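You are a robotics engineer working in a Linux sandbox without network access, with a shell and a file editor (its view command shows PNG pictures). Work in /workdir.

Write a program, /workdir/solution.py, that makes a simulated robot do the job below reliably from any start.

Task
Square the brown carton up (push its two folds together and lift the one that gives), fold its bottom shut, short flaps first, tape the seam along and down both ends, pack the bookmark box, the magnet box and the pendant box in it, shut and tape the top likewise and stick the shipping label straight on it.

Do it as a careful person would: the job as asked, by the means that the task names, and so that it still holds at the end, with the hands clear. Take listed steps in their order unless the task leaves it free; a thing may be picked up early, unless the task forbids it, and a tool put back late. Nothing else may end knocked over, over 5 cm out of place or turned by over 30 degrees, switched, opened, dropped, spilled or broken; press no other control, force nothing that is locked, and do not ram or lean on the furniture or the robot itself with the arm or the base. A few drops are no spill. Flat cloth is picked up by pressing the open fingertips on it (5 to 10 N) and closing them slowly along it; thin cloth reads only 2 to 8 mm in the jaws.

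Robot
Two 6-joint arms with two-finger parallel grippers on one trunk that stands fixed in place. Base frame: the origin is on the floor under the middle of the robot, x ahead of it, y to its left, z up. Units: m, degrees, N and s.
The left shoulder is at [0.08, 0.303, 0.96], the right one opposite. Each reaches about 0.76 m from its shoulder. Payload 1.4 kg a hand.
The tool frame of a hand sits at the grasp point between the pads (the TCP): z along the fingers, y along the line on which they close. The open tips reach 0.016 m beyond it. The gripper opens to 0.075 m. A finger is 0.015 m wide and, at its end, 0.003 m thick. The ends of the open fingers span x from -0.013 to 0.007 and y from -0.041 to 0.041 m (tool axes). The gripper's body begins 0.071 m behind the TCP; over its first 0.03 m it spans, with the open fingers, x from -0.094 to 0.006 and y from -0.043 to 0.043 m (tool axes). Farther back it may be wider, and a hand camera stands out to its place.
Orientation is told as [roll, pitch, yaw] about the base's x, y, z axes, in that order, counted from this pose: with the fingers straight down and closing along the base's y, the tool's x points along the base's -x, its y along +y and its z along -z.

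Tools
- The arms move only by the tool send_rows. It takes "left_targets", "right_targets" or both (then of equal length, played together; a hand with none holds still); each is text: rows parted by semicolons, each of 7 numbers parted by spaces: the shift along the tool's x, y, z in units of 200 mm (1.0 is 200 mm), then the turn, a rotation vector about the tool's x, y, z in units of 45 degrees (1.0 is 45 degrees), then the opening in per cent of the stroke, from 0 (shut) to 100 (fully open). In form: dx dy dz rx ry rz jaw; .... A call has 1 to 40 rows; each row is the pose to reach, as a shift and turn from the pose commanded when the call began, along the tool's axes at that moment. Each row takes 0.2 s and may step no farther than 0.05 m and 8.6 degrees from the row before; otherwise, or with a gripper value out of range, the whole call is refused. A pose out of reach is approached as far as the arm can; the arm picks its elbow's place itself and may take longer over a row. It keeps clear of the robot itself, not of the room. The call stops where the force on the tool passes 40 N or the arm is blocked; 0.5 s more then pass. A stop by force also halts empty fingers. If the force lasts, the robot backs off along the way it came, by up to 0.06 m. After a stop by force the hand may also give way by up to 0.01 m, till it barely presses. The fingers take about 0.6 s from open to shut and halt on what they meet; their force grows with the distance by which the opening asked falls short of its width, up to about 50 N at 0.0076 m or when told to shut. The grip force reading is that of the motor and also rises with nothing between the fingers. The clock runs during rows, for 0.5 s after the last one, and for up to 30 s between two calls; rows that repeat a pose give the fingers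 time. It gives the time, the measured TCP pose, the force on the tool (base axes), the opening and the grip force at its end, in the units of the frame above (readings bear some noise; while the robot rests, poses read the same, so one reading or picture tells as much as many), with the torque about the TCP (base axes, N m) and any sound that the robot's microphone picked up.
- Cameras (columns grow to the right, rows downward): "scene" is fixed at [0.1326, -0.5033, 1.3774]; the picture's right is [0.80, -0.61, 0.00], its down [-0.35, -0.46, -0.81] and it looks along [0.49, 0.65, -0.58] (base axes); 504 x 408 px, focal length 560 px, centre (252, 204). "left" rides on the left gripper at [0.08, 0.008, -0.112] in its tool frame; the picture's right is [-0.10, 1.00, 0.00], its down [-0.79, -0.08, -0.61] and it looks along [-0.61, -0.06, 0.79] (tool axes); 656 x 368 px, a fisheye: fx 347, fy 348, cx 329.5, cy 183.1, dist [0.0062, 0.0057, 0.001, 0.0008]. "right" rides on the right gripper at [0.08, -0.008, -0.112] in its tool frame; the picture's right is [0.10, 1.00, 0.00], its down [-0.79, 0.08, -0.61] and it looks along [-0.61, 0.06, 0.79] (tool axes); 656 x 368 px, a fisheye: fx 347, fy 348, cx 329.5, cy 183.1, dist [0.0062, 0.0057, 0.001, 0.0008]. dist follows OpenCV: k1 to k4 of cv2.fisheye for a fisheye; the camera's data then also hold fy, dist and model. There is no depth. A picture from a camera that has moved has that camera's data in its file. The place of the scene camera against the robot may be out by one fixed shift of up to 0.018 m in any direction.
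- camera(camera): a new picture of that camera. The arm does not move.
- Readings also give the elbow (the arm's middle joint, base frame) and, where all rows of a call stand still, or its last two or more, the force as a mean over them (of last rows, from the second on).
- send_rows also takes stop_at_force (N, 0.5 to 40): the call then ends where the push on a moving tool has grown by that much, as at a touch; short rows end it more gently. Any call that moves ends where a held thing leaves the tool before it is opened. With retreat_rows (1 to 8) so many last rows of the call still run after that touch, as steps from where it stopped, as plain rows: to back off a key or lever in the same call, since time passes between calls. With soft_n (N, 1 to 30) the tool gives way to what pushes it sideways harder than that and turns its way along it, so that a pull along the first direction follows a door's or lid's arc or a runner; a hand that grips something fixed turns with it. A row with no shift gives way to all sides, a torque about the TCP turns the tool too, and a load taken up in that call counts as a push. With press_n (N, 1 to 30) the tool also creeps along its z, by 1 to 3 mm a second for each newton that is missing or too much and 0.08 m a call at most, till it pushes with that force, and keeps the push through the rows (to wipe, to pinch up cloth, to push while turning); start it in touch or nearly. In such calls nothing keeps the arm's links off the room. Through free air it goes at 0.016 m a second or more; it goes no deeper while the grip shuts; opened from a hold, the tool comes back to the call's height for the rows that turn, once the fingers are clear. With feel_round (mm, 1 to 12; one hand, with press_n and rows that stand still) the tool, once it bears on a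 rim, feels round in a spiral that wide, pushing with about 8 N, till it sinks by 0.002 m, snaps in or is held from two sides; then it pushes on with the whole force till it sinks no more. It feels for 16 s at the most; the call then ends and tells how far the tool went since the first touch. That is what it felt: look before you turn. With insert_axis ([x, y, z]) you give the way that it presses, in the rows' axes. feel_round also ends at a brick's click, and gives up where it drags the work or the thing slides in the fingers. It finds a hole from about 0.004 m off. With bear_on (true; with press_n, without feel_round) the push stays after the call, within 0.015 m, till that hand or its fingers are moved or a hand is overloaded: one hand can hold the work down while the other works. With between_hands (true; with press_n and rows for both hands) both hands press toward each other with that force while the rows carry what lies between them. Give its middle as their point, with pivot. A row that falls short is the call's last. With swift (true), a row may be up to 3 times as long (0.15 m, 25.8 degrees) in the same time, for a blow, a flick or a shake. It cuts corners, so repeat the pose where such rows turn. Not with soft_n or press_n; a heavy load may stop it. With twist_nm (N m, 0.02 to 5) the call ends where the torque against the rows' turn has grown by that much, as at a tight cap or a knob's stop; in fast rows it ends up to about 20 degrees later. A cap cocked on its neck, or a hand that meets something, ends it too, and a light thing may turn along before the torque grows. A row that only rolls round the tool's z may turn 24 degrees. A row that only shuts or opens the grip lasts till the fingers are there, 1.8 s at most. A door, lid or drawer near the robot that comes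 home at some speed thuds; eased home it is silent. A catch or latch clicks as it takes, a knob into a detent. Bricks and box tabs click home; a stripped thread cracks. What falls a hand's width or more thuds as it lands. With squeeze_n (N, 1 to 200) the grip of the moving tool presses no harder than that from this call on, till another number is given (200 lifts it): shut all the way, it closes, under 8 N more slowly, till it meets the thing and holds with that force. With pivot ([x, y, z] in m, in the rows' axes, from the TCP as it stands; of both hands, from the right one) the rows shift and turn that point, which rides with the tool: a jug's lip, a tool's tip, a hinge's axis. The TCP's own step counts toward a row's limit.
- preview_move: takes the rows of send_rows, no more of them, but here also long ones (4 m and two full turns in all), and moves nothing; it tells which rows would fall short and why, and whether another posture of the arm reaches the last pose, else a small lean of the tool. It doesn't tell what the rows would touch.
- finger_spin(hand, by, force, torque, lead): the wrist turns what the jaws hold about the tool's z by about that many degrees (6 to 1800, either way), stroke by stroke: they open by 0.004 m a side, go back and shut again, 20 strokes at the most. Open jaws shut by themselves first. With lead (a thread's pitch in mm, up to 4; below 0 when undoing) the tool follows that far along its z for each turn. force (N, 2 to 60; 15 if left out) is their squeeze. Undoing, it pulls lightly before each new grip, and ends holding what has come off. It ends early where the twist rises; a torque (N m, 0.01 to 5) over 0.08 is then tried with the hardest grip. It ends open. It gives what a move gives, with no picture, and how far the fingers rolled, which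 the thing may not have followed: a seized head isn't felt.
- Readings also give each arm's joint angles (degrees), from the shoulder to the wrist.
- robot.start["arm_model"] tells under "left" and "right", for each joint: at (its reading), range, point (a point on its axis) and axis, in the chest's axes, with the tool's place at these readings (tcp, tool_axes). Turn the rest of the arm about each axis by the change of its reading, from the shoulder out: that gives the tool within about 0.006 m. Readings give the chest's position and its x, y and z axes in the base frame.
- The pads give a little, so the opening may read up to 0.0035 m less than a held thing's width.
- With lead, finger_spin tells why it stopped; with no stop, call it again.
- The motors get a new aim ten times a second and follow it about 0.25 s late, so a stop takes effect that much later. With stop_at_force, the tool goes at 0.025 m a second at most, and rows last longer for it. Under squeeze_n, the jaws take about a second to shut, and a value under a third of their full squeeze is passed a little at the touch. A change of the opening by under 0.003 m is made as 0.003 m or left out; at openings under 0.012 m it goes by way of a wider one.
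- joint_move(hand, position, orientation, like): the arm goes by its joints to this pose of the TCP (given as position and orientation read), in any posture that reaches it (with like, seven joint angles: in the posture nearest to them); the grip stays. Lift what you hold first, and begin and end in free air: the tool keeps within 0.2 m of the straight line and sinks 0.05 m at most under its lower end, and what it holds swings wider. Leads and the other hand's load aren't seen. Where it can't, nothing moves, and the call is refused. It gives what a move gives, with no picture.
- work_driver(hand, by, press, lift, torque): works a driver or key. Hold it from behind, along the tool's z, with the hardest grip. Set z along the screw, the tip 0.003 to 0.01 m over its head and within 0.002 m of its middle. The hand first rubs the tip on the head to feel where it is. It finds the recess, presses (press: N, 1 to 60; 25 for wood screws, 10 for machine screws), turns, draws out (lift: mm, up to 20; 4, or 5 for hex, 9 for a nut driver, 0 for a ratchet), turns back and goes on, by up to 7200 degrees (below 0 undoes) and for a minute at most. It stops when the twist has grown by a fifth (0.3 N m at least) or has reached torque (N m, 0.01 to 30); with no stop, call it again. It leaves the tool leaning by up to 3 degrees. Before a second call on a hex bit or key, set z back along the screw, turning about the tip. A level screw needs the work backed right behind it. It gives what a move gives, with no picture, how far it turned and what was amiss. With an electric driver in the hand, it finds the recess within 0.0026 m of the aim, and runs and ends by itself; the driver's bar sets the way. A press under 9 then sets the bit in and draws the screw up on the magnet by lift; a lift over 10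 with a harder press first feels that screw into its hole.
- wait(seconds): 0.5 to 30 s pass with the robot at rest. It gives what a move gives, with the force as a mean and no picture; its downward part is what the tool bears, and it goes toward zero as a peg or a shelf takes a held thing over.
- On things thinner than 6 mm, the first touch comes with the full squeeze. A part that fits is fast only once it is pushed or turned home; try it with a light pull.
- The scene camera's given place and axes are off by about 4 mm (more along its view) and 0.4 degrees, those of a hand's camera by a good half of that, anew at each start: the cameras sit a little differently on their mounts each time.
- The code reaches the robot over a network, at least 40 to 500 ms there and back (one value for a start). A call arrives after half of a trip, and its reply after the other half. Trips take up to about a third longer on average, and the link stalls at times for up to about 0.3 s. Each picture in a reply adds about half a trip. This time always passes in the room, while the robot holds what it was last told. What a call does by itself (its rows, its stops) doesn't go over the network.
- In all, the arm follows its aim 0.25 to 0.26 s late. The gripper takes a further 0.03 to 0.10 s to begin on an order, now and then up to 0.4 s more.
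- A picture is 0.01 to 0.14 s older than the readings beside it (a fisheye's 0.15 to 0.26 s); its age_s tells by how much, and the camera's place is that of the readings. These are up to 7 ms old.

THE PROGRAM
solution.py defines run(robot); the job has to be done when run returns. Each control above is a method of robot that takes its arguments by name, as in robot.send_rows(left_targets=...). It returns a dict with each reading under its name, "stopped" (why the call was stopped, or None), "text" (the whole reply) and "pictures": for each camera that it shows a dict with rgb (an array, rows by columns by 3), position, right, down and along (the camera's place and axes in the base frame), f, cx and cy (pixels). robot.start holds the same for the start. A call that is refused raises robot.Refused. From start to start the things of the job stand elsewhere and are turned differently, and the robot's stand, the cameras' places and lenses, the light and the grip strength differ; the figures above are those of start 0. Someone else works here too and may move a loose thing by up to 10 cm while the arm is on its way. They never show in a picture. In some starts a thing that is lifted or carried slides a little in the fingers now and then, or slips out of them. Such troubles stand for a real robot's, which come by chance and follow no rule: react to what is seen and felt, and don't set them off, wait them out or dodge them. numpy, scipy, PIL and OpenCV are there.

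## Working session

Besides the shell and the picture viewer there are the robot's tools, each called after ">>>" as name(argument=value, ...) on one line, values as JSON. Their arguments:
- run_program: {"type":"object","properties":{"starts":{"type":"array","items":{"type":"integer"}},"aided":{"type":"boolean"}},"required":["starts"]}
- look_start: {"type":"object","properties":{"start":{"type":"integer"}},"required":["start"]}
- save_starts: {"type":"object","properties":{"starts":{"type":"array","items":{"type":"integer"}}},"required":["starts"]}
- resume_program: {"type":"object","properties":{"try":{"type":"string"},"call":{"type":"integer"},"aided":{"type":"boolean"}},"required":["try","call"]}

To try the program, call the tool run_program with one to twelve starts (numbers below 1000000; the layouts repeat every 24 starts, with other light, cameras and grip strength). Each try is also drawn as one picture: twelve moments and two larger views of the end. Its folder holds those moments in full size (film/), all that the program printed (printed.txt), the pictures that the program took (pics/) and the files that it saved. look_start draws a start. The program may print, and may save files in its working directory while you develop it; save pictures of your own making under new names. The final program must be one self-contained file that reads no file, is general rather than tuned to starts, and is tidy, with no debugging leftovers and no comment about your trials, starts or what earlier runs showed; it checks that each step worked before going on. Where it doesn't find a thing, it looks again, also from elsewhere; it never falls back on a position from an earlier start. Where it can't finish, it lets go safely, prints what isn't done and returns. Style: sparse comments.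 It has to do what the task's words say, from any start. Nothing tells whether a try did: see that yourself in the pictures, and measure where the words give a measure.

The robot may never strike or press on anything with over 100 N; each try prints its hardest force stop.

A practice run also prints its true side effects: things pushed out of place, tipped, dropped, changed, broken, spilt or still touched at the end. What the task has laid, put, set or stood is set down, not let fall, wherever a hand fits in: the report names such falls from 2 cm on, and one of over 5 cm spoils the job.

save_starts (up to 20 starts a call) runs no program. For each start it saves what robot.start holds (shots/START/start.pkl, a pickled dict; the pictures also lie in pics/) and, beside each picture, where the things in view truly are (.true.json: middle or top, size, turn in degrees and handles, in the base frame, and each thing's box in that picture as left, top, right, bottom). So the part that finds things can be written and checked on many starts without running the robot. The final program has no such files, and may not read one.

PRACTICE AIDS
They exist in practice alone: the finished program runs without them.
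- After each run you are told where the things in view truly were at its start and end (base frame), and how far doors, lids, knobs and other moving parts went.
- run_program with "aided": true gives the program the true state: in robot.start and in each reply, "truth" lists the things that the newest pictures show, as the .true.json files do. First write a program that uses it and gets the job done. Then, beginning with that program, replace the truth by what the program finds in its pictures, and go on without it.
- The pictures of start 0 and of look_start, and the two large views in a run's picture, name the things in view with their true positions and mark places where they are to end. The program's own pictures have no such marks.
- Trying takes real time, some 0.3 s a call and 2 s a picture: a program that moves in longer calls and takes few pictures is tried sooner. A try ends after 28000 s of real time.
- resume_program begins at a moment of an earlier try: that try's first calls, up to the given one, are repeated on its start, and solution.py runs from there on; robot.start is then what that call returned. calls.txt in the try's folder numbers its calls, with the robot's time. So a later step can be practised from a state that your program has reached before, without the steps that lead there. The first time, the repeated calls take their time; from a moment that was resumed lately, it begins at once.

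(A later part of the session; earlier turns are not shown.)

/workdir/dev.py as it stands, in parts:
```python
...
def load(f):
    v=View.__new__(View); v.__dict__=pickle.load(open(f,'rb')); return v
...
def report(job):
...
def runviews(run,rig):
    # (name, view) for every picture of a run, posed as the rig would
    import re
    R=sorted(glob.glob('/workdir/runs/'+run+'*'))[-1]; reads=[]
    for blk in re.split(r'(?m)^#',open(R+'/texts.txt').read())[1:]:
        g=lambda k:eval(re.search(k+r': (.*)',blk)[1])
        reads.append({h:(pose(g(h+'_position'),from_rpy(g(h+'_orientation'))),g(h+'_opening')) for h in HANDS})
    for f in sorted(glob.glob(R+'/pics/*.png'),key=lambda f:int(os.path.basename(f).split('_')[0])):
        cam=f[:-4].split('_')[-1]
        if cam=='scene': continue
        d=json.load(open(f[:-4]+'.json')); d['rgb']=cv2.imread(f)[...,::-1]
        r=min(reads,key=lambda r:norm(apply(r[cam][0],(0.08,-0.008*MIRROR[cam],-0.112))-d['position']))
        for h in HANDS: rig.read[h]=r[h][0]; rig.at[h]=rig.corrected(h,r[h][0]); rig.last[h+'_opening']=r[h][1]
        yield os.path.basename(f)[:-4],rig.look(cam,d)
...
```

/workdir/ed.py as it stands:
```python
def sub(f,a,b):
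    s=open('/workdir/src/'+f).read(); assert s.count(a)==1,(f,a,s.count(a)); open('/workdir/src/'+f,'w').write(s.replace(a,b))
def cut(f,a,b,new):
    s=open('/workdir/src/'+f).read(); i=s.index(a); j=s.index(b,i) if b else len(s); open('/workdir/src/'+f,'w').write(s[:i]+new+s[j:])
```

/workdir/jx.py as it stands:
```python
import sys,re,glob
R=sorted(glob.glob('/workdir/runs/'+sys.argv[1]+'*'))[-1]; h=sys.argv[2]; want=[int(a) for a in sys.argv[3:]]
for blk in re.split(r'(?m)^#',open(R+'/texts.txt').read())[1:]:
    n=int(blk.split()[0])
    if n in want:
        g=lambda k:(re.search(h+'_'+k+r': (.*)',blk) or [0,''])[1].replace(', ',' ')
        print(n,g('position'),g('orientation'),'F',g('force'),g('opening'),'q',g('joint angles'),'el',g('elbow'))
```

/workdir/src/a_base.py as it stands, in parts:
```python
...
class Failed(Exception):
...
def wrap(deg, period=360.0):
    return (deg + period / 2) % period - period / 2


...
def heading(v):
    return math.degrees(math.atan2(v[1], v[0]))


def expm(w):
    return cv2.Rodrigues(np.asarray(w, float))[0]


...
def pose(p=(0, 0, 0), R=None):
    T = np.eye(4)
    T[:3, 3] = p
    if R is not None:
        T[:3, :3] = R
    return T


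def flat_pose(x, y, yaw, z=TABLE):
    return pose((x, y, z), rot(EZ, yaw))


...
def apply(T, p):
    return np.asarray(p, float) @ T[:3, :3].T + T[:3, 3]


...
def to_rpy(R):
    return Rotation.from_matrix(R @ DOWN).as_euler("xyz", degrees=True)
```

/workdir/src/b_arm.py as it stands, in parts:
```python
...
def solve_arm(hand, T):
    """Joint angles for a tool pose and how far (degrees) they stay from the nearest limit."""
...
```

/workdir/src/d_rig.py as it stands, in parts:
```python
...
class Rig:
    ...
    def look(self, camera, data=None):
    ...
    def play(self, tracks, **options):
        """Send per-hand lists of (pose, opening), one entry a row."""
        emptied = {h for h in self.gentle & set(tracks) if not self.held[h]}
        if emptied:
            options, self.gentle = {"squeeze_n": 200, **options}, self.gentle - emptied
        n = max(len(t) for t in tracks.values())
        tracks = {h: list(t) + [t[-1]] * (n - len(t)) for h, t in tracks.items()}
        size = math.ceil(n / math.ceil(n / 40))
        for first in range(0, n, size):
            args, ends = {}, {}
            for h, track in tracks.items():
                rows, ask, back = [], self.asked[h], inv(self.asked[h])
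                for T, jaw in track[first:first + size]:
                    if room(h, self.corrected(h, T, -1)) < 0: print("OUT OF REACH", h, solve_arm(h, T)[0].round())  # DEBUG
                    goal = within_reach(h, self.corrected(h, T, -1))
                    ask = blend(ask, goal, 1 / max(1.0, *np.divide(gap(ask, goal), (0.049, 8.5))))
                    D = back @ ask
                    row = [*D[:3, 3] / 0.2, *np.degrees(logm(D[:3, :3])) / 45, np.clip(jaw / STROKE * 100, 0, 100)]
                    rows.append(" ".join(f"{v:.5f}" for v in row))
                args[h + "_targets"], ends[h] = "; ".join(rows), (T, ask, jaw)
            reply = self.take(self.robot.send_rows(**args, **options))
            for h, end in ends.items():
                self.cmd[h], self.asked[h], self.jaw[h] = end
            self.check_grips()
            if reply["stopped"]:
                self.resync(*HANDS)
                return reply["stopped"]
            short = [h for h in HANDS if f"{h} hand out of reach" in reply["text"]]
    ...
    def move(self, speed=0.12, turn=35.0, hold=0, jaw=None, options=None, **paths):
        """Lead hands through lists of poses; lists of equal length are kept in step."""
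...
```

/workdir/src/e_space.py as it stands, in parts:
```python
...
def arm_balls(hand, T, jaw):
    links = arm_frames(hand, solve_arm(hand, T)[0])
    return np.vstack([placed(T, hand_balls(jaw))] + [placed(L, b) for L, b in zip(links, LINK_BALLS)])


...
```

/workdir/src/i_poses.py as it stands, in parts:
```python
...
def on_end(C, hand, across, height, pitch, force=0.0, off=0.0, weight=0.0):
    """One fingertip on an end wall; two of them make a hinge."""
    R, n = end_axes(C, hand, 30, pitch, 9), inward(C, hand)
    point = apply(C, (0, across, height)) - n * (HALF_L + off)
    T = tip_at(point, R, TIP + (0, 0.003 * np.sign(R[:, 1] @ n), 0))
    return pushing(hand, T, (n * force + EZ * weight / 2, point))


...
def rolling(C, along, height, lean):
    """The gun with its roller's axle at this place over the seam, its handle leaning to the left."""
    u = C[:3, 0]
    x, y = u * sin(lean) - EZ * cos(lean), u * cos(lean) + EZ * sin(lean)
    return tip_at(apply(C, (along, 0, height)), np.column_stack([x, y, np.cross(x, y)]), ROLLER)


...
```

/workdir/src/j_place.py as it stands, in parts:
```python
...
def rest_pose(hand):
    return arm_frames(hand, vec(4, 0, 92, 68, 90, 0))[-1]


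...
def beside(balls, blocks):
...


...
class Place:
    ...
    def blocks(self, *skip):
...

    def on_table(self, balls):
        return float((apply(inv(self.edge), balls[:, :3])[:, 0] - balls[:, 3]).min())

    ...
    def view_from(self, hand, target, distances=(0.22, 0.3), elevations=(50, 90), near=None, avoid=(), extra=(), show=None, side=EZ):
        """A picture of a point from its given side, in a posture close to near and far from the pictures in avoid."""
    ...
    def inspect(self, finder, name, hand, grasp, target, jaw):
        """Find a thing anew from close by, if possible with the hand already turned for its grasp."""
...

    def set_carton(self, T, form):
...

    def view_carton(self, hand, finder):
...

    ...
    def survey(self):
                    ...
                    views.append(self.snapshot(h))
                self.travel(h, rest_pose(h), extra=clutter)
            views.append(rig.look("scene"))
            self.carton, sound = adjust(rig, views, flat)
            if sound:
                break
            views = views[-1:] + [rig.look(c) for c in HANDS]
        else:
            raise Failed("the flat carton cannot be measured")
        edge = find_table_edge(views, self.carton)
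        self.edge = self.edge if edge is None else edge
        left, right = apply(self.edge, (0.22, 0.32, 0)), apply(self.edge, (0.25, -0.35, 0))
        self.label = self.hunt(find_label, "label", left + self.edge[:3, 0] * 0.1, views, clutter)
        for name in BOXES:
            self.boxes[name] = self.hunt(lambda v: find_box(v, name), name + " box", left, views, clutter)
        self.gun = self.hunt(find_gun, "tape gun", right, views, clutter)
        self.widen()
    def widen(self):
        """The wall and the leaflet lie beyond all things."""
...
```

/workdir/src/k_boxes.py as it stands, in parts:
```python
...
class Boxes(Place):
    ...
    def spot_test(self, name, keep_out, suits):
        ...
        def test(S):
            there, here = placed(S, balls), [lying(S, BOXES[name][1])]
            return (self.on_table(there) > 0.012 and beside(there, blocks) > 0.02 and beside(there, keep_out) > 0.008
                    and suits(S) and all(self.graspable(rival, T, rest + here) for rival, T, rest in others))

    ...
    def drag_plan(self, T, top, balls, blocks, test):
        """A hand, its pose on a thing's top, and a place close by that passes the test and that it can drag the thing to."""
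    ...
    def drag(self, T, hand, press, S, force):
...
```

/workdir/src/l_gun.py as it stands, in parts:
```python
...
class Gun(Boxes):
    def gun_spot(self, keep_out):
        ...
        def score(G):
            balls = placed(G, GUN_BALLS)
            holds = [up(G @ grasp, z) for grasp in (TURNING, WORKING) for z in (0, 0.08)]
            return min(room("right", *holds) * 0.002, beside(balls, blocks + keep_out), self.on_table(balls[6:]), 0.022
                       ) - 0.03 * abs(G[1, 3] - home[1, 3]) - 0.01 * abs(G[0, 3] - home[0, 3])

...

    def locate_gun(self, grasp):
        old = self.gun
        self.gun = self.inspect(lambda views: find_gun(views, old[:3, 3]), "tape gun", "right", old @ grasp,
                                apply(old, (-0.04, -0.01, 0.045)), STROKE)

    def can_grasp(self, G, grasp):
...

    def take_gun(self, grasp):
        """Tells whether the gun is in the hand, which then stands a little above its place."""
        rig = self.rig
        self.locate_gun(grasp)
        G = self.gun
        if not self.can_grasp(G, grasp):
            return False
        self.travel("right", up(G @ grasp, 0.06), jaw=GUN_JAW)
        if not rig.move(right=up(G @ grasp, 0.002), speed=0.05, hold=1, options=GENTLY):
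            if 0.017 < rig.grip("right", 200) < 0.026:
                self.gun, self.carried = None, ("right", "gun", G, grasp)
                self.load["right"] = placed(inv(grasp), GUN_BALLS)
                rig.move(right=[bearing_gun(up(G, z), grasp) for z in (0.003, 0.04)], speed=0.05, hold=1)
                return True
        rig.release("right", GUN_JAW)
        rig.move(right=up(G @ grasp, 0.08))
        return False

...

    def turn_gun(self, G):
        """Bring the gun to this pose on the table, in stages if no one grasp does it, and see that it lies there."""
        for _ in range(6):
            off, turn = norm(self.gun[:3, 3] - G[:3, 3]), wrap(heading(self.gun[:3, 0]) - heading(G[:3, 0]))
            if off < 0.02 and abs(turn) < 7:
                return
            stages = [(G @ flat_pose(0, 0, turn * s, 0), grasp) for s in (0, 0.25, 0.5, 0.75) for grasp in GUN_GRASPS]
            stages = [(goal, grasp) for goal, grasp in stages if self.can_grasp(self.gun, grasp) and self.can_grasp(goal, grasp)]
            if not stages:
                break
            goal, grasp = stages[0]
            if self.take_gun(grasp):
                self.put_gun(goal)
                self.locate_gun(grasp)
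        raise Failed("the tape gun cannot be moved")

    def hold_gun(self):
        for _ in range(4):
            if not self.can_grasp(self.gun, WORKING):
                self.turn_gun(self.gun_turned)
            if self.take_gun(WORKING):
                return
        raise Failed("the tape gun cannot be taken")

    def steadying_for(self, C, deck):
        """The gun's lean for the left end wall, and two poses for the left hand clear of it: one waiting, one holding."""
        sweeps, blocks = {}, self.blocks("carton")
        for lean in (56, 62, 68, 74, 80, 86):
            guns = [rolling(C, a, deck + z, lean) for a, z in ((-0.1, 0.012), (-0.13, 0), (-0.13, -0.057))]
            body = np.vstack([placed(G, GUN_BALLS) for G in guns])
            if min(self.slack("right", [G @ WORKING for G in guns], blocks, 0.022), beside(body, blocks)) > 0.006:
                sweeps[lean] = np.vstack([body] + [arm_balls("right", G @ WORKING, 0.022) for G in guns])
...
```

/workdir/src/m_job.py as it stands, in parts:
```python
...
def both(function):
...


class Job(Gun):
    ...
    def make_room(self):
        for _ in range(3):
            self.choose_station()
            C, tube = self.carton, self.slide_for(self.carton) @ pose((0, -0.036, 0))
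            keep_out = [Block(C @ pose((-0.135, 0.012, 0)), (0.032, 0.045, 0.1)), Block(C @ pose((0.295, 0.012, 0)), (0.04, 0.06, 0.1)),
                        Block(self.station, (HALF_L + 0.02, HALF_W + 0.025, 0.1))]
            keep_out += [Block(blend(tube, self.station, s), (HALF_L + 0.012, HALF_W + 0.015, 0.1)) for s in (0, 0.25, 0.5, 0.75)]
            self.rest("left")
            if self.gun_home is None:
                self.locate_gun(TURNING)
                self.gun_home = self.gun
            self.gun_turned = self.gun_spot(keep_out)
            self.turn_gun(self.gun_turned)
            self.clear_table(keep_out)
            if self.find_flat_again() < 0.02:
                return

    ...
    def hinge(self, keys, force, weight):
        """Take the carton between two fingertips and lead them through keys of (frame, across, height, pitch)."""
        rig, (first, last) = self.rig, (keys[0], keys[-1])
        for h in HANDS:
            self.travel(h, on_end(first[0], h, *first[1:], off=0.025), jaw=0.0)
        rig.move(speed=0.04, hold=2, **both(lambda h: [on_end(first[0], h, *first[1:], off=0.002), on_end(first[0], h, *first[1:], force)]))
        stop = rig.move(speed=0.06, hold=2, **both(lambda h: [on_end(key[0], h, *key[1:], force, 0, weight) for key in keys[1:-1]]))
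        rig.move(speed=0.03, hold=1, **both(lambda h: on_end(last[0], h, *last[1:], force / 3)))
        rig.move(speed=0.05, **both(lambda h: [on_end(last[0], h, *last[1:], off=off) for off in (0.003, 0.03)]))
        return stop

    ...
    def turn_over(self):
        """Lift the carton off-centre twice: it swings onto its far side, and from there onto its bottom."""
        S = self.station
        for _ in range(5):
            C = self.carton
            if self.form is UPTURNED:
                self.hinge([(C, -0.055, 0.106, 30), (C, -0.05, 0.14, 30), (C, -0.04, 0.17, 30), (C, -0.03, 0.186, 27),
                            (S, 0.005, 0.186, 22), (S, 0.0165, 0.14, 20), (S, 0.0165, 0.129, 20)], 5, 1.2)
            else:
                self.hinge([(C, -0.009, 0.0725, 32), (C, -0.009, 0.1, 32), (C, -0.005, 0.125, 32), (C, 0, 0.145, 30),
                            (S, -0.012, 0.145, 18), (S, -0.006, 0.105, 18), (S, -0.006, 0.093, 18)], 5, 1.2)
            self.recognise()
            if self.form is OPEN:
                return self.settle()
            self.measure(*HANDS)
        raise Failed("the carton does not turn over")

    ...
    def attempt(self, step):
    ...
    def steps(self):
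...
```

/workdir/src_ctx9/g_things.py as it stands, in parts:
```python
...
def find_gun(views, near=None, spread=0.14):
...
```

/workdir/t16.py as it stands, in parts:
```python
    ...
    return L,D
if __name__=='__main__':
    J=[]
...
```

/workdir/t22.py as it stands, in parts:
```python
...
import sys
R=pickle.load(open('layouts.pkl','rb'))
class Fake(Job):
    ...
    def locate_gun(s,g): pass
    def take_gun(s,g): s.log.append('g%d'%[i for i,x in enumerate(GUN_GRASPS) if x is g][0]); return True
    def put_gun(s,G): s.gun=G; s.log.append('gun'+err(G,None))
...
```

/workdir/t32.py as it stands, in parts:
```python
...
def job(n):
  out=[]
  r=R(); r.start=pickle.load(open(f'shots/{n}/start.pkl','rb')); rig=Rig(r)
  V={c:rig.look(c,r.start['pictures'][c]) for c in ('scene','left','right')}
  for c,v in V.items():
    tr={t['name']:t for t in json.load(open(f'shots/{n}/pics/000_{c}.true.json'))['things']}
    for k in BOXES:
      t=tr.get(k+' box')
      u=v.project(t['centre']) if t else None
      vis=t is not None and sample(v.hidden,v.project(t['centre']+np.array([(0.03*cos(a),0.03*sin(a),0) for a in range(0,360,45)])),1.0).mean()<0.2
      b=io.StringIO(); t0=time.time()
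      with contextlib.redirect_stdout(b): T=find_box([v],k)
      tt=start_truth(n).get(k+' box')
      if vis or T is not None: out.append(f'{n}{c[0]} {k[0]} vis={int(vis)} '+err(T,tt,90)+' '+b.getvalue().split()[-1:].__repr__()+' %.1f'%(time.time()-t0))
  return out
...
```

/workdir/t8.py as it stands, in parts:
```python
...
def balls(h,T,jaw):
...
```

View /workdir/v/m.png

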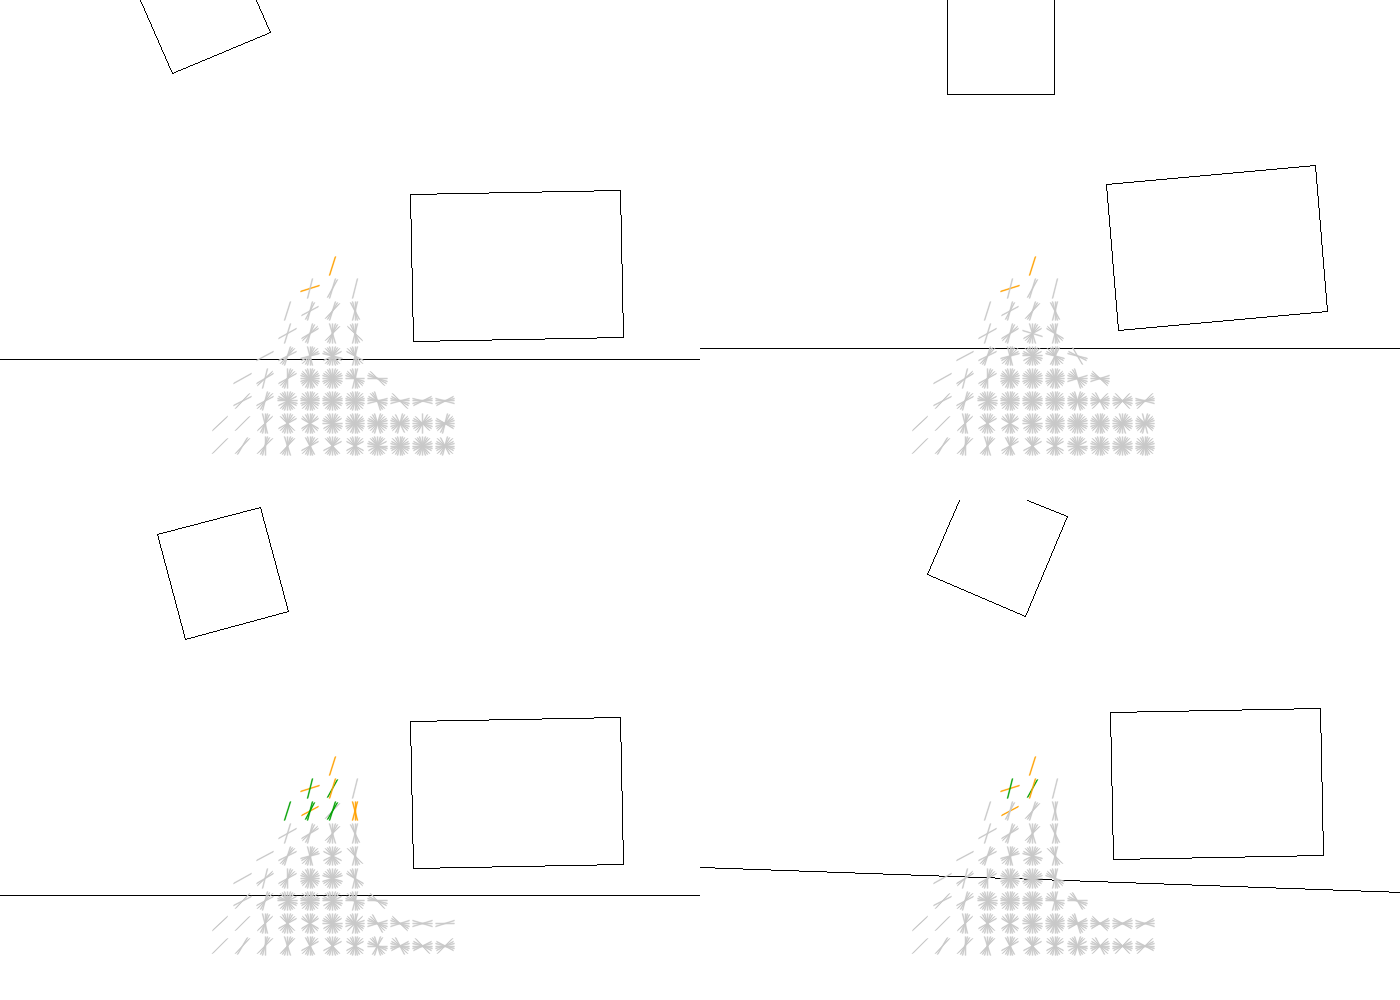

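```bash
cd /workdir && python3 - <<'E'
from ed import *
sub('k_boxes.py','self.on_table(there) > 0.012 and','self.on_table(S[:3, 3]) > 0.04 and')
sub('j_place.py','''    def on_table(self, balls):
        return float((apply(inv(self.edge), balls[:, :3])[:, 0] - balls[:, 3]).min())''','''    def on_table(self, points):
        """How far the points stay behind the table's front edge."""
        return float(apply(inv(self.edge), points[..., :3])[..., 0].min())''')
sub('l_gun.py','self.on_table(balls[6:]), 0.022','self.on_table(balls[6:]) - 0.029, 0.022')
cut('l_gun.py','    def turn_gun','    def hold_gun','''    def turn_gun(self, G):
        """Bring the gun to this pose on the table, in stages if no one grasp does it, and see that it lies there."""
        def stage(now):
            turn = wrap(heading(now[:3, 0]) - heading(G[:3, 0]))
            holds = [grasp for grasp in GUN_GRASPS if self.can_grasp(now, grasp)]
            goals = [G @ flat_pose(0, 0, turn * s, 0) for s in (0, 0.25, 0.5, 0.75)]
            return next(((goal, grasp) for goal in goals for grasp in holds if self.can_grasp(goal, grasp)), None)

        for _ in range(8):
            off, plan = gap(self.gun, G), stage(self.gun)
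            if off[0] < 0.02 and off[1] < 7:
                return
            if plan is None:
                self.drag_gun(lambda S: self.on_table(S[:3, 3]) > 0.08 and stage(S))
            elif self.take_gun(plan[1]):
                self.put_gun(plan[0])
                self.locate_gun(self.gun @ plan[1])
        raise Failed("the tape gun cannot be moved")

    def drag_gun(self, test):
        plan = self.drag_plan(self.gun, HUB, GUN_BALLS, self.blocks("gun"), test)
        if plan is None:
            raise Failed("the tape gun lies out of reach")
        before = self.gun
        self.locate_gun(before @ plan[1])
        if gap(before, self.gun)[0] < 0.02:
            self.drag(self.gun, *plan, 11)
            self.gun = plan[2]
            self.locate_gun(self.gun @ plan[1])

''')
sub('l_gun.py','''    def locate_gun(self, grasp):
        old = self.gun
        self.gun = self.inspect(lambda views: find_gun(views, old[:3, 3]), "tape gun", "right", old @ grasp,''','''    def locate_gun(self, H):
        old = self.gun
        self.gun = self.inspect(lambda views: find_gun(views, old[:3, 3]), "tape gun", "right", H,''')
sub('l_gun.py','''        self.locate_gun(grasp)
        G = self.gun''','''        self.locate_gun(self.gun @ grasp)
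        G = self.gun''')
sub('m_job.py','self.locate_gun(TURNING)','self.locate_gun(self.gun @ TURNING)')
# turn-over: hinge at the height of the centre of mass, no pitch stroke; log the hanging angle
sub('m_job.py','''                self.hinge([(C, -0.055, 0.106, 30), (C, -0.05, 0.14, 30), (C, -0.04, 0.17, 30), (C, -0.03, 0.186, 27),
                            (S, 0.005, 0.186, 22), (S, 0.0165, 0.14, 20), (S, 0.0165, 0.129, 20)], 5, 1.2)''','''                self.hinge([(C, -0.055, 0.115, 25), (C, -0.05, 0.145, 25), (C, -0.04, 0.175, 25), (C, -0.03, 0.192, 25),
                            (S, 0.022, 0.192, 25), (S, 0.03, 0.17, 25), (S, 0.0255, 0.14, 25), (S, 0.0255, 0.129, 25)], 5, 1.2)''')
sub('m_job.py','''        stop = rig.move(speed=0.06, hold=2, **both(lambda h: [on_end(key[0], h, *key[1:], force, 0, weight) for key in keys[1:-1]]))
''','''        if len(keys) > 6: rig.move(speed=0.06, hold=2, **both(lambda h: [on_end(key[0], h, *key[1:], force, 0, weight) for key in keys[1:5]])); rig.look("scene"); report(self); keys = keys[4:]  # DEBUG
        stop = rig.move(speed=0.06, hold=2, **both(lambda h: [on_end(key[0], h, *key[1:], force, 0, weight) for key in keys[1:-1]]))
''')
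E
time python3 t22.py 0 4 6 9 13 16 19 23
cat > t39.py <<'E'
src=open('t22.py').read().split('def job')[0]; exec(src)
def one(a):
    j=Fake(2); j.make_room(); j.set_carton(j.station,AJAR[UPTURNED]); j.log=[]; j.gun=flat_pose(*a); t=time.time()
    try: j.hold_gun()
    except Failed as e: j.log.append('FAIL '+str(e))
    return f'{a} {time.time()-t:.0f}s '+' '.join(j.log)
with Pool(2) as p:
    for s in p.imap(one,[(x,y,w) for x,y in((0.67,-0.55),(0.55,-0.36),(0.36,-0.4),(0.45,-0.68)) for w in (107,170,-130,-70,0)]): print(s,flush=True)
E
python3 t39.py
```

```text
 0  14s S(430 -130 -89) g0 gun(547 -400 54) b:l36o(560 425 60) | True b:l36(410 125 165) b:r-14 m:l0(360 150 120) m:r-7 p:l50t(435 100 75) p:r-14 g0 gun(547 -400 0)
 4  11s S(430 -130 -89) g0 gun(536 -474 54) p:r44(385 -450 0) | True m:l0(535 100 90) b:l0(385 125 120) b:r-7 m:l0(435 100 165) m:r-14 p:r-7 g0 gun(596 -394 14)
 6   7s S(460 -130 -89) g0 gun(540 -464 47) p:r50(435 -350 0) | True b:l0(435 100 165) b:r-14 m:l0(410 125 165) m:r-14 p:r0 g0 gun(580 -464 4)
 9  15s S(480 -130 -85) g0 gun(443 -616 40) p:r50(410 -475 0) | True m:l36(410 250 75) b:l0(435 100 165) b:r-14 m:l0(410 125 165) m:r-14 p:r-7 g0 gun(583 -516 2)
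13   7s S(430 -150 -89) g0 gun(506 -541 40) b:r24(585 -275 75) DRAGl(674 -15 -102)(634 -15 -102) | True b:r-7 m:l0(385 125 120) m:r-7 p:l44t(460 50 60) p:r-7 g0 gun(526 -481 4)
16   7s S(430 -130 -89) g0 gun(552 -463 47) DRAGr(696 -126 -119)(696 -166 -119) | True b:l0(385 75 0) b:r0 m:l0(410 125 165) m:r-14 p:r50t(485 -325 0) p:r0 g0 gun(552 -423 0)
19  10s S(430 -130 -89) g0 gun(471 -456 47) b:l24o(460 250 135) | True b:l12(385 125 165) b:r-7 m:l0(335 150 120) m:r-14 DRAGl(606 106 83)(526 86 83) p:l36(435 75 60) p:r-7 g0 gun(471 -436 10)
23  14s S(440 -130 -89) g0 gun(464 -598 40) | True m:l0(385 250 60) b:l0(435 100 165) b:r-14 m:l0(385 125 120) m:r-7 p:r44(585 -300 75) p:r-7 g0 gun(564 -518 0)
(0.67, -0.55, 107) 1s DRAGr(670 -550 107)(511 -495 77) g2 gun(484 -539 40) g1
(0.67, -0.55, 170) 1s FAIL the tape gun lies out of reach
(0.67, -0.55, -130) 1s DRAGr(670 -550 -130)(551 -545 -100) g0 gun(484 -539 40) g1
(0.67, -0.55, -70) 0s DRAGr(670 -550 -70)(630 -550 -70) g3 gun(484 -539 40) g1
(0.67, -0.55, 0) 0s g3 gun(484 -539 40) g1
(0.55, -0.36, 107) 0s g2 gun(484 -539 40) g1
(0.55, -0.36, 170) 0s DRAGr(550 -360 170)(488 -350 -175) g1 gun(484 -539 40) g1
(0.55, -0.36, -130) 0s DRAGr(550 -360 -130)(510 -360 -130) g1 gun(484 -539 40) g1
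(0.55, -0.36, -70) 0s DRAGr(550 -360 -70)(550 -400 -70) g1 gun(484 -539 40) g1
(0.55, -0.36, 0) 0s g0 gun(484 -539 40) g1
(0.36, -0.4, 107) 0s g1
(0.36, -0.4, 170) 0s g1
(0.36, -0.4, -130) 0s g2 gun(484 -539 40) g1
(0.36, -0.4, -70) 0s g1
(0.36, -0.4, 0) 0s g0 gun(484 -539 40) g1
(0.45, -0.68, 107) 0s DRAGr(450 -680 107)(451 -605 77) g2 gun(484 -539 40) g1
(0.45, -0.68, 170) 0s DRAGr(450 -680 170)(404 -661 -160) g2 gun(484 -539 40) g1
(0.45, -0.68, -130) 0s DRAGr(450 -680 -130)(410 -680 -130) g0 gun(484 -539 40) g1
(0.45, -0.68, -70) 0s g0 gun(484 -539 40) g1
(0.45, -0.68, 0) 0s g0 gun(484 -539 40) g1
real	0m47.135s
user	1m25.480s
sys	0m0.136s
```

```bash
cd /workdir && python3 - <<'E'
from ed import *
sub('l_gun.py','''                self.drag_gun(lambda S: self.on_table(S[:3, 3]) > 0.08 and stage(S))''','''                self.drag_gun(lambda S: self.on_table(S[:3, 3]) > 0.08 and stage(S), lambda S: gap(S, G)[0] < off[0] - 0.08)''')
sub('l_gun.py','''    def drag_gun(self, test):
        plan = self.drag_plan(self.gun, HUB, GUN_BALLS, self.blocks("gun"), test)
''','''    def drag_gun(self, *tests):
        plan = next(filter(None, (self.drag_plan(self.gun, HUB, GUN_BALLS, self.blocks("gun"), test) for test in tests)), None)
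''')
E
cat > dry.py <<'E'
# kinematic dry run of the whole job without vision: finds Python errors and planning failures
from dev import *
import dev, io, contextlib
from multiprocessing import Pool
L=pickle.load(open('layouts.pkl','rb'))
class Bot:
    def __init__(s,n):
        s.start=pickle.load(open(f'shots/{n}/start.pkl','rb')); s.n=0; s.t=0; s.width=0
        s.T={h:rest_pose(h) for h in HANDS}; s.o=dict.fromkeys(HANDS,0.0); s.start=dict(s.start,**s.reply())
    def reply(s):
        r={'stopped':None,'text':'','t':s.t,'heard':'rip'}
        for h in HANDS: r.update({h+'_position':s.T[h][:3,3],h+'_orientation':to_rpy(s.T[h][:3,:3]),h+'_opening':s.o[h],h+'_force':[0,0,0]})
        return r
    def wait(s,seconds): s.t+=seconds; s.n+=1; return s.reply()
    def send_rows(s,**k):
        s.n+=1; rows=0
        for h in HANDS:
            if h+'_targets' in k:
                R=k[h+'_targets'].split(';'); rows=len(R); x=np.array(R[-1].split(),float); assert rows<=40
                s.T[h]=s.T[h]@pose(x[:3]*0.2,expm(np.radians(x[3:6]*45))); want=x[6]*0.00075
                if want>0: s.o[h]=want; s.hold=None
                elif rows==7 and len(set(r.strip() for r in R))==1 and 'squeeze_n' in k: s.o[h]=s.width; s.hold=h
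                elif getattr(s,'hold',None)!=h: s.o[h]=0
        s.t+=rows*0.2+0.9; return s.reply()
class V:
    def __init__(s,T,name): s.T=T; s.name=name
class Dry(Job):
    def __init__(s,n):
        Job.__init__(s,Bot(n)); l=L[n]; s.rig.look=lambda c,d=None:V(s.rig.at.get(c,np.eye(4))@pose(CAMERA),c)
        s.boxes=dict(l['boxes']); s.label=l['label']; s.carton=l['carton']; s.edge=l['edge']
        s.gun=l['gun'] if l['gun'] is not None else flat_pose(s.edge[0,3]+0.24,min(-0.4,apply(s.carton,(0.26,0,0))[1]-0.12),0); s.widen()
    def survey(s): pass
    def seek(s,finder,name,hand,target,views=(),**w):
        if not views and not s.view_from(hand,target,**w): print('NOVIEW',name,hand)
        if name=='carton': return (V(None,hand),s.carton,0.0)
        if name.endswith(' box'): s.rig.robot.width=BOXES[name[:-4]][1][1]; return s.boxes[name[:-4]]
        s.rig.robot.width={'tape gun':0.0218,'label':0.0003}.get(name,0)
        return {'tape gun':s.gun,'label':s.label,'flat carton':s.carton}.get(name,True)
    def feel_table(s,poses): return both(lambda h:(0,0))
    def recognise(s):
        s.carton=s.station; s.view_carton('right',None); s.view_carton('left',None); s.set_carton(s.station,LYING if s.form is UPTURNED else OPEN)
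    def tape_lies(s,*a): return True
    def lies_inside(s,name): s.view_from("right", apply(s.carton,(0,0,0.05)), (0.3, 0.36), (72, 90), show=apply(s.carton, INSIDE)); return True
    def meet_wall(s,a,h,l): s.roll((a,h,l,5,0 if a>0 else 180)); return a
    def roll(s,*k): Job.roll(s,*k); s.k=k[-1]; return True
    def roller(s): return vec(s.k[0],0,s.k[1]) if hasattr(s,'k') else np.zeros(3)
dev.report=lambda j:None
def one(n):
    buf=io.StringIO(); t=time.time(); res='ok'
    with contextlib.redirect_stdout(buf):
        j=Dry(n)
        try:
            for name,step in j.steps(): print('STEP',name); j.attempt(step)
        except Failed as e: res=f'FAILED in {name}: {e} '+' '.join(f.name for f in traceback.extract_tb(e.__traceback__)[2:])
        except Exception: res=traceback.format_exc()[-900:]
    odd=[];step=''
    for l in buf.getvalue().splitlines():
        if l.startswith('STEP'): step=l[5:14]
        elif 'OUT OF' in l or 'NOVIEW' in l or 'trouble' in l: odd.append(step+':'+l)
    return f'{n:2d} cpu {time.time()-t:.0f} sim {j.rig.robot.t:.0f} calls {j.rig.robot.n} {res}'+(f'\n     {len(odd)} odd: {odd[0]} .. {odd[-1]}' if odd else '')
if __name__=='__main__':
  with Pool(2) as p:
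    for s in p.imap(one,[int(a) for a in sys.argv[1:]] or range(24)): print(s,flush=True)
E
time python3 dry.py 1 12
```

```text
 1 cpu 21 sim 233 calls 92 FAILED in taping its bottom: the tape gun does not reach the carton's left end <lambda> seal tape steadying_for
12 cpu 23 sim 241 calls 92 FAILED in taping its bottom: the tape gun does not reach the carton's left end <lambda> seal tape steadying_for
real	0m23.359s
user	0m43.489s
sys	0m0.113s
```

```bash
cd /workdir && cat > t40.py <<'E'
from dev import *
C=flat_pose(0.43,-0.13,-89)
for deck in (0.179,0.106):
  for lean in (56,68,80,86):
    out=[]
    for a,z in ((-0.1, 0.012), (-0.13, 0), (-0.13, -0.057)):
        T=rolling(C,a,deck+z,lean)@WORKING; B=arm_balls('right',T,0.022); q,r=solve_arm('right',T)
        out.append('r%.0f trunk%.0f bench%.0f'%(r,beside(B,BODY[1:])*1000,beside(B,BODY[:1])*1000))
    print(deck,lean,out,q.round(),T[:3,3],apply(T,-WRIST_TO_TCP))
E
python3 t40.py; python3 jx.py 063_start3 left 250 255 260 2>&1 | tail -3; grep -n "body" runs/063_start3/log.txt | cut -c1-200 | head -5;  grep -n -B3 -A22 "robot's body" runs/063_start3/texts.txt | head -60 | cut -c1-200
```

```text
0.179 56 ['r24 trunk-7 bench53', 'r22 trunk-13 bench49', 'r22 trunk-10 bench45'] [ 67.  48.  84. -42. 156. -56.] [0.43  0.137 0.994] [0.263 0.171 1.018]
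0.179 68 ['r22 trunk-12 bench47', 'r21 trunk-13 bench43', 'r21 trunk-16 bench38'] [ 68.  58.  74. -42. 157. -68.] [0.43  0.162 0.962] [0.263 0.2   0.979]
0.179 80 ['r22 trunk-13 bench42', 'r20 trunk-19 bench36', 'r20 trunk-18 bench31'] [ 69.  68.  66. -44. 158. -80.] [0.43  0.179 0.927] [0.263 0.219 0.934]
0.179 86 ['r21 trunk-15 bench39', 'r20 trunk-19 bench33', 'r20 trunk-18 bench27'] [ 69.  73.  62. -44. 158. -86.] [0.43  0.185 0.908] [0.262 0.226 0.911]
0.106 56 ['r24 trunk-9 bench48', 'r22 trunk-8 bench44', 'r22 trunk-12 bench39'] [ 67.  57.  85. -52. 156. -56.] [0.43  0.137 0.921] [0.263 0.171 0.945]
0.106 68 ['r22 trunk-11 bench42', 'r21 trunk-16 bench37', 'r21 trunk-16 bench31'] [ 68.  68.  73. -51. 157. -68.] [0.43  0.162 0.889] [0.263 0.2   0.906]
0.106 80 ['r22 trunk-15 bench35', 'r20 trunk-18 bench29', 'r20 trunk-16 bench21'] [ 69.  79.  60. -50. 158. -80.] [0.43  0.179 0.854] [0.263 0.219 0.861]
0.106 86 ['r21 trunk-16 bench31', 'r20 trunk-17 bench25', 'r20 trunk-16 bench16'] [ 69.  85.  54. -49. 158. -86.] [0.43  0.185 0.835] [0.262 0.226 0.838]
255 [0.2785 0.0005 0.9864] [-11.4 -25.8 -30.1] F [1.0 -2.0 0.1] 0.0 q [50.8 4.9 0.0 100.1 47.1 88.1 18.6] el [0.087 0.2672 1.223]
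260 [0.2785 0.0005 0.9864] [-11.4 -25.8 -30.1] F [1.3 -1.7 0.4] 0.0 q [50.8 4.9 0.0 100.1 47.1 88.1 18.6] el [0.087 0.2672 1.223]
151:   !#341 {'left hand out of reach, approached as far as the arm can': "row 4 (row 4: the arm would meet the robot's body; short by 0.033 m and 3.0 degrees)"}
153:   !#342 {'left hand out of reach, approached as far as the arm can': "row 1 (row 1: the arm would meet the robot's body; short by 0.039 m and 4.0 degrees)"}
155:   !#343 {'left hand out of reach, approached as far as the arm can': "row 1 (row 1: the arm would meet the robot's body; short by 0.04 m and 4.0 degrees)"}
5258-left_gripper_force: 38.6
5259-left_joint angles: [81.0, -7.4, 0.0, 118.1, 25.8, 88.2, 59.8]
5260-left_elbow: [0.0579, 0.3141, 1.2218]
5261:left hand out of reach, approached as far as the arm can: row 4 (row 4: the arm would meet the robot's body; short by 0.033 m and 3.0 degrees)
5262-right_position: [0.3246, -0.3478, 1.0068]
5263-right_orientation: [-26.9, -29.6, 64.8]
5264-right_force: [0.7, -0.4, 1.8]
5265-right_torque: [-0.02, 0.02, 0.01]
5266-right_opening: 0.0
5267-right_gripper_force: 40.7
5268-right_joint angles: [-14.7, -28.2, 0.0, 126.0, 48.0, 69.4, -66.0]
5269-right_elbow: [-0.041, -0.273, 1.1928]
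5270-left joints allow a turn about the tool's z of: [140.0, 0.0]
5271-chest position: [0.0, -0.0, 0.96]
5272-chest axes: [[1.0, 0.0, 0.0], [0.0, 1.0, 0.0], [0.0, 0.0, 1.0]]
5273-#342 send_rows t: 689.3
5274-left_position: [0.0772, -0.0868, 1.0026]
5275-left_orientation: [-39.9, -19.0, -15.0]
5276-left_force: [0.5, -1.8, 0.0]
5277-left_torque: [0.02, -0.02, -0.03]
5278-left_opening: 0.0
5279-left_gripper_force: 38.6
5280-left_joint angles: [81.0, -7.4, 0.0, 118.1, 25.8, 88.1, 59.8]
5281-left_elbow: [0.0579, 0.3141, 1.2218]
5282:left hand out of reach, approached as far as the arm can: row 1 (row 1: the arm would meet the robot's body; short by 0.039 m and 4.0 degrees)
5283-right_position: [0.3246, -0.3478, 1.0068]
5284-right_orientation: [-26.9, -29.6, 64.8]
5285-right_force: [1.2, -0.2, 1.4]
5286-right_torque: [-0.02, 0.01, -0.02]
5287-right_opening: 0.0
5288-right_gripper_force: 40.4
5289-right_joint angles: [-14.7, -28.2, 0.0, 126.0, 48.0, 69.4, -66.0]
5290-right_elbow: [-0.041, -0.273, 1.1928]
5291-left joints allow a turn about the tool's z of: [140.0, 0.0]
5292-chest position: [0.0, -0.0, 0.96]
5293-chest axes: [[1.0, 0.0, 0.0], [0.0, 1.0, 0.0], [0.0, 0.0, 1.0]]
5294-#343 send_rows t: 691.4
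5295-left_position: [0.0772, -0.0868, 1.0026]
5296-left_orientation: [-39.9, -19.0, -15.0]
5297-left_force: [-0.3, -1.0, 0.0]
5298-left_torque: [-0.02, 0.0, -0.01]
5299-left_opening: 0.0
5300-left_gripper_force: 39.0
5301-left_joint angles: [81.0, -7.4, 0.0, 118.1, 25.8, 88.1, 59.8]
5302-left_elbow: [0.0579, 0.3141, 1.2218]
5303:left hand out of reach, approached as far as the arm can: row 1 (row 1: the arm would meet the robot's body; short by 0.04 m and 4.0 degrees)
5304-right_position: [0.3246, -0.3478, 1.0068]
5305-right_orientation: [-26.9, -29.6, 64.8]
5306-right_force: [0.8, 1.0, 1.3]
5307-right_torque: [0.01, 0.01, -0.02]
5308-right_opening: 0.0
5309-right_gripper_force: 39.9
5310-right_joint angles: [-14.7, -28.2, 0.0, 126.0, 48.0, 69.4, -66.0]
5311-right_elbow: [-0.041, -0.273, 1.1928]
5312-left joints allow a turn about the tool's z of: [140.0, 0.0]
5313-chest position: [0.0, -0.0, 0.96]
5314-chest axes: [[1.0, 0.0, 0.0], [0.0, 1.0, 0.0], [0.0, 0.0, 1.0]]
```

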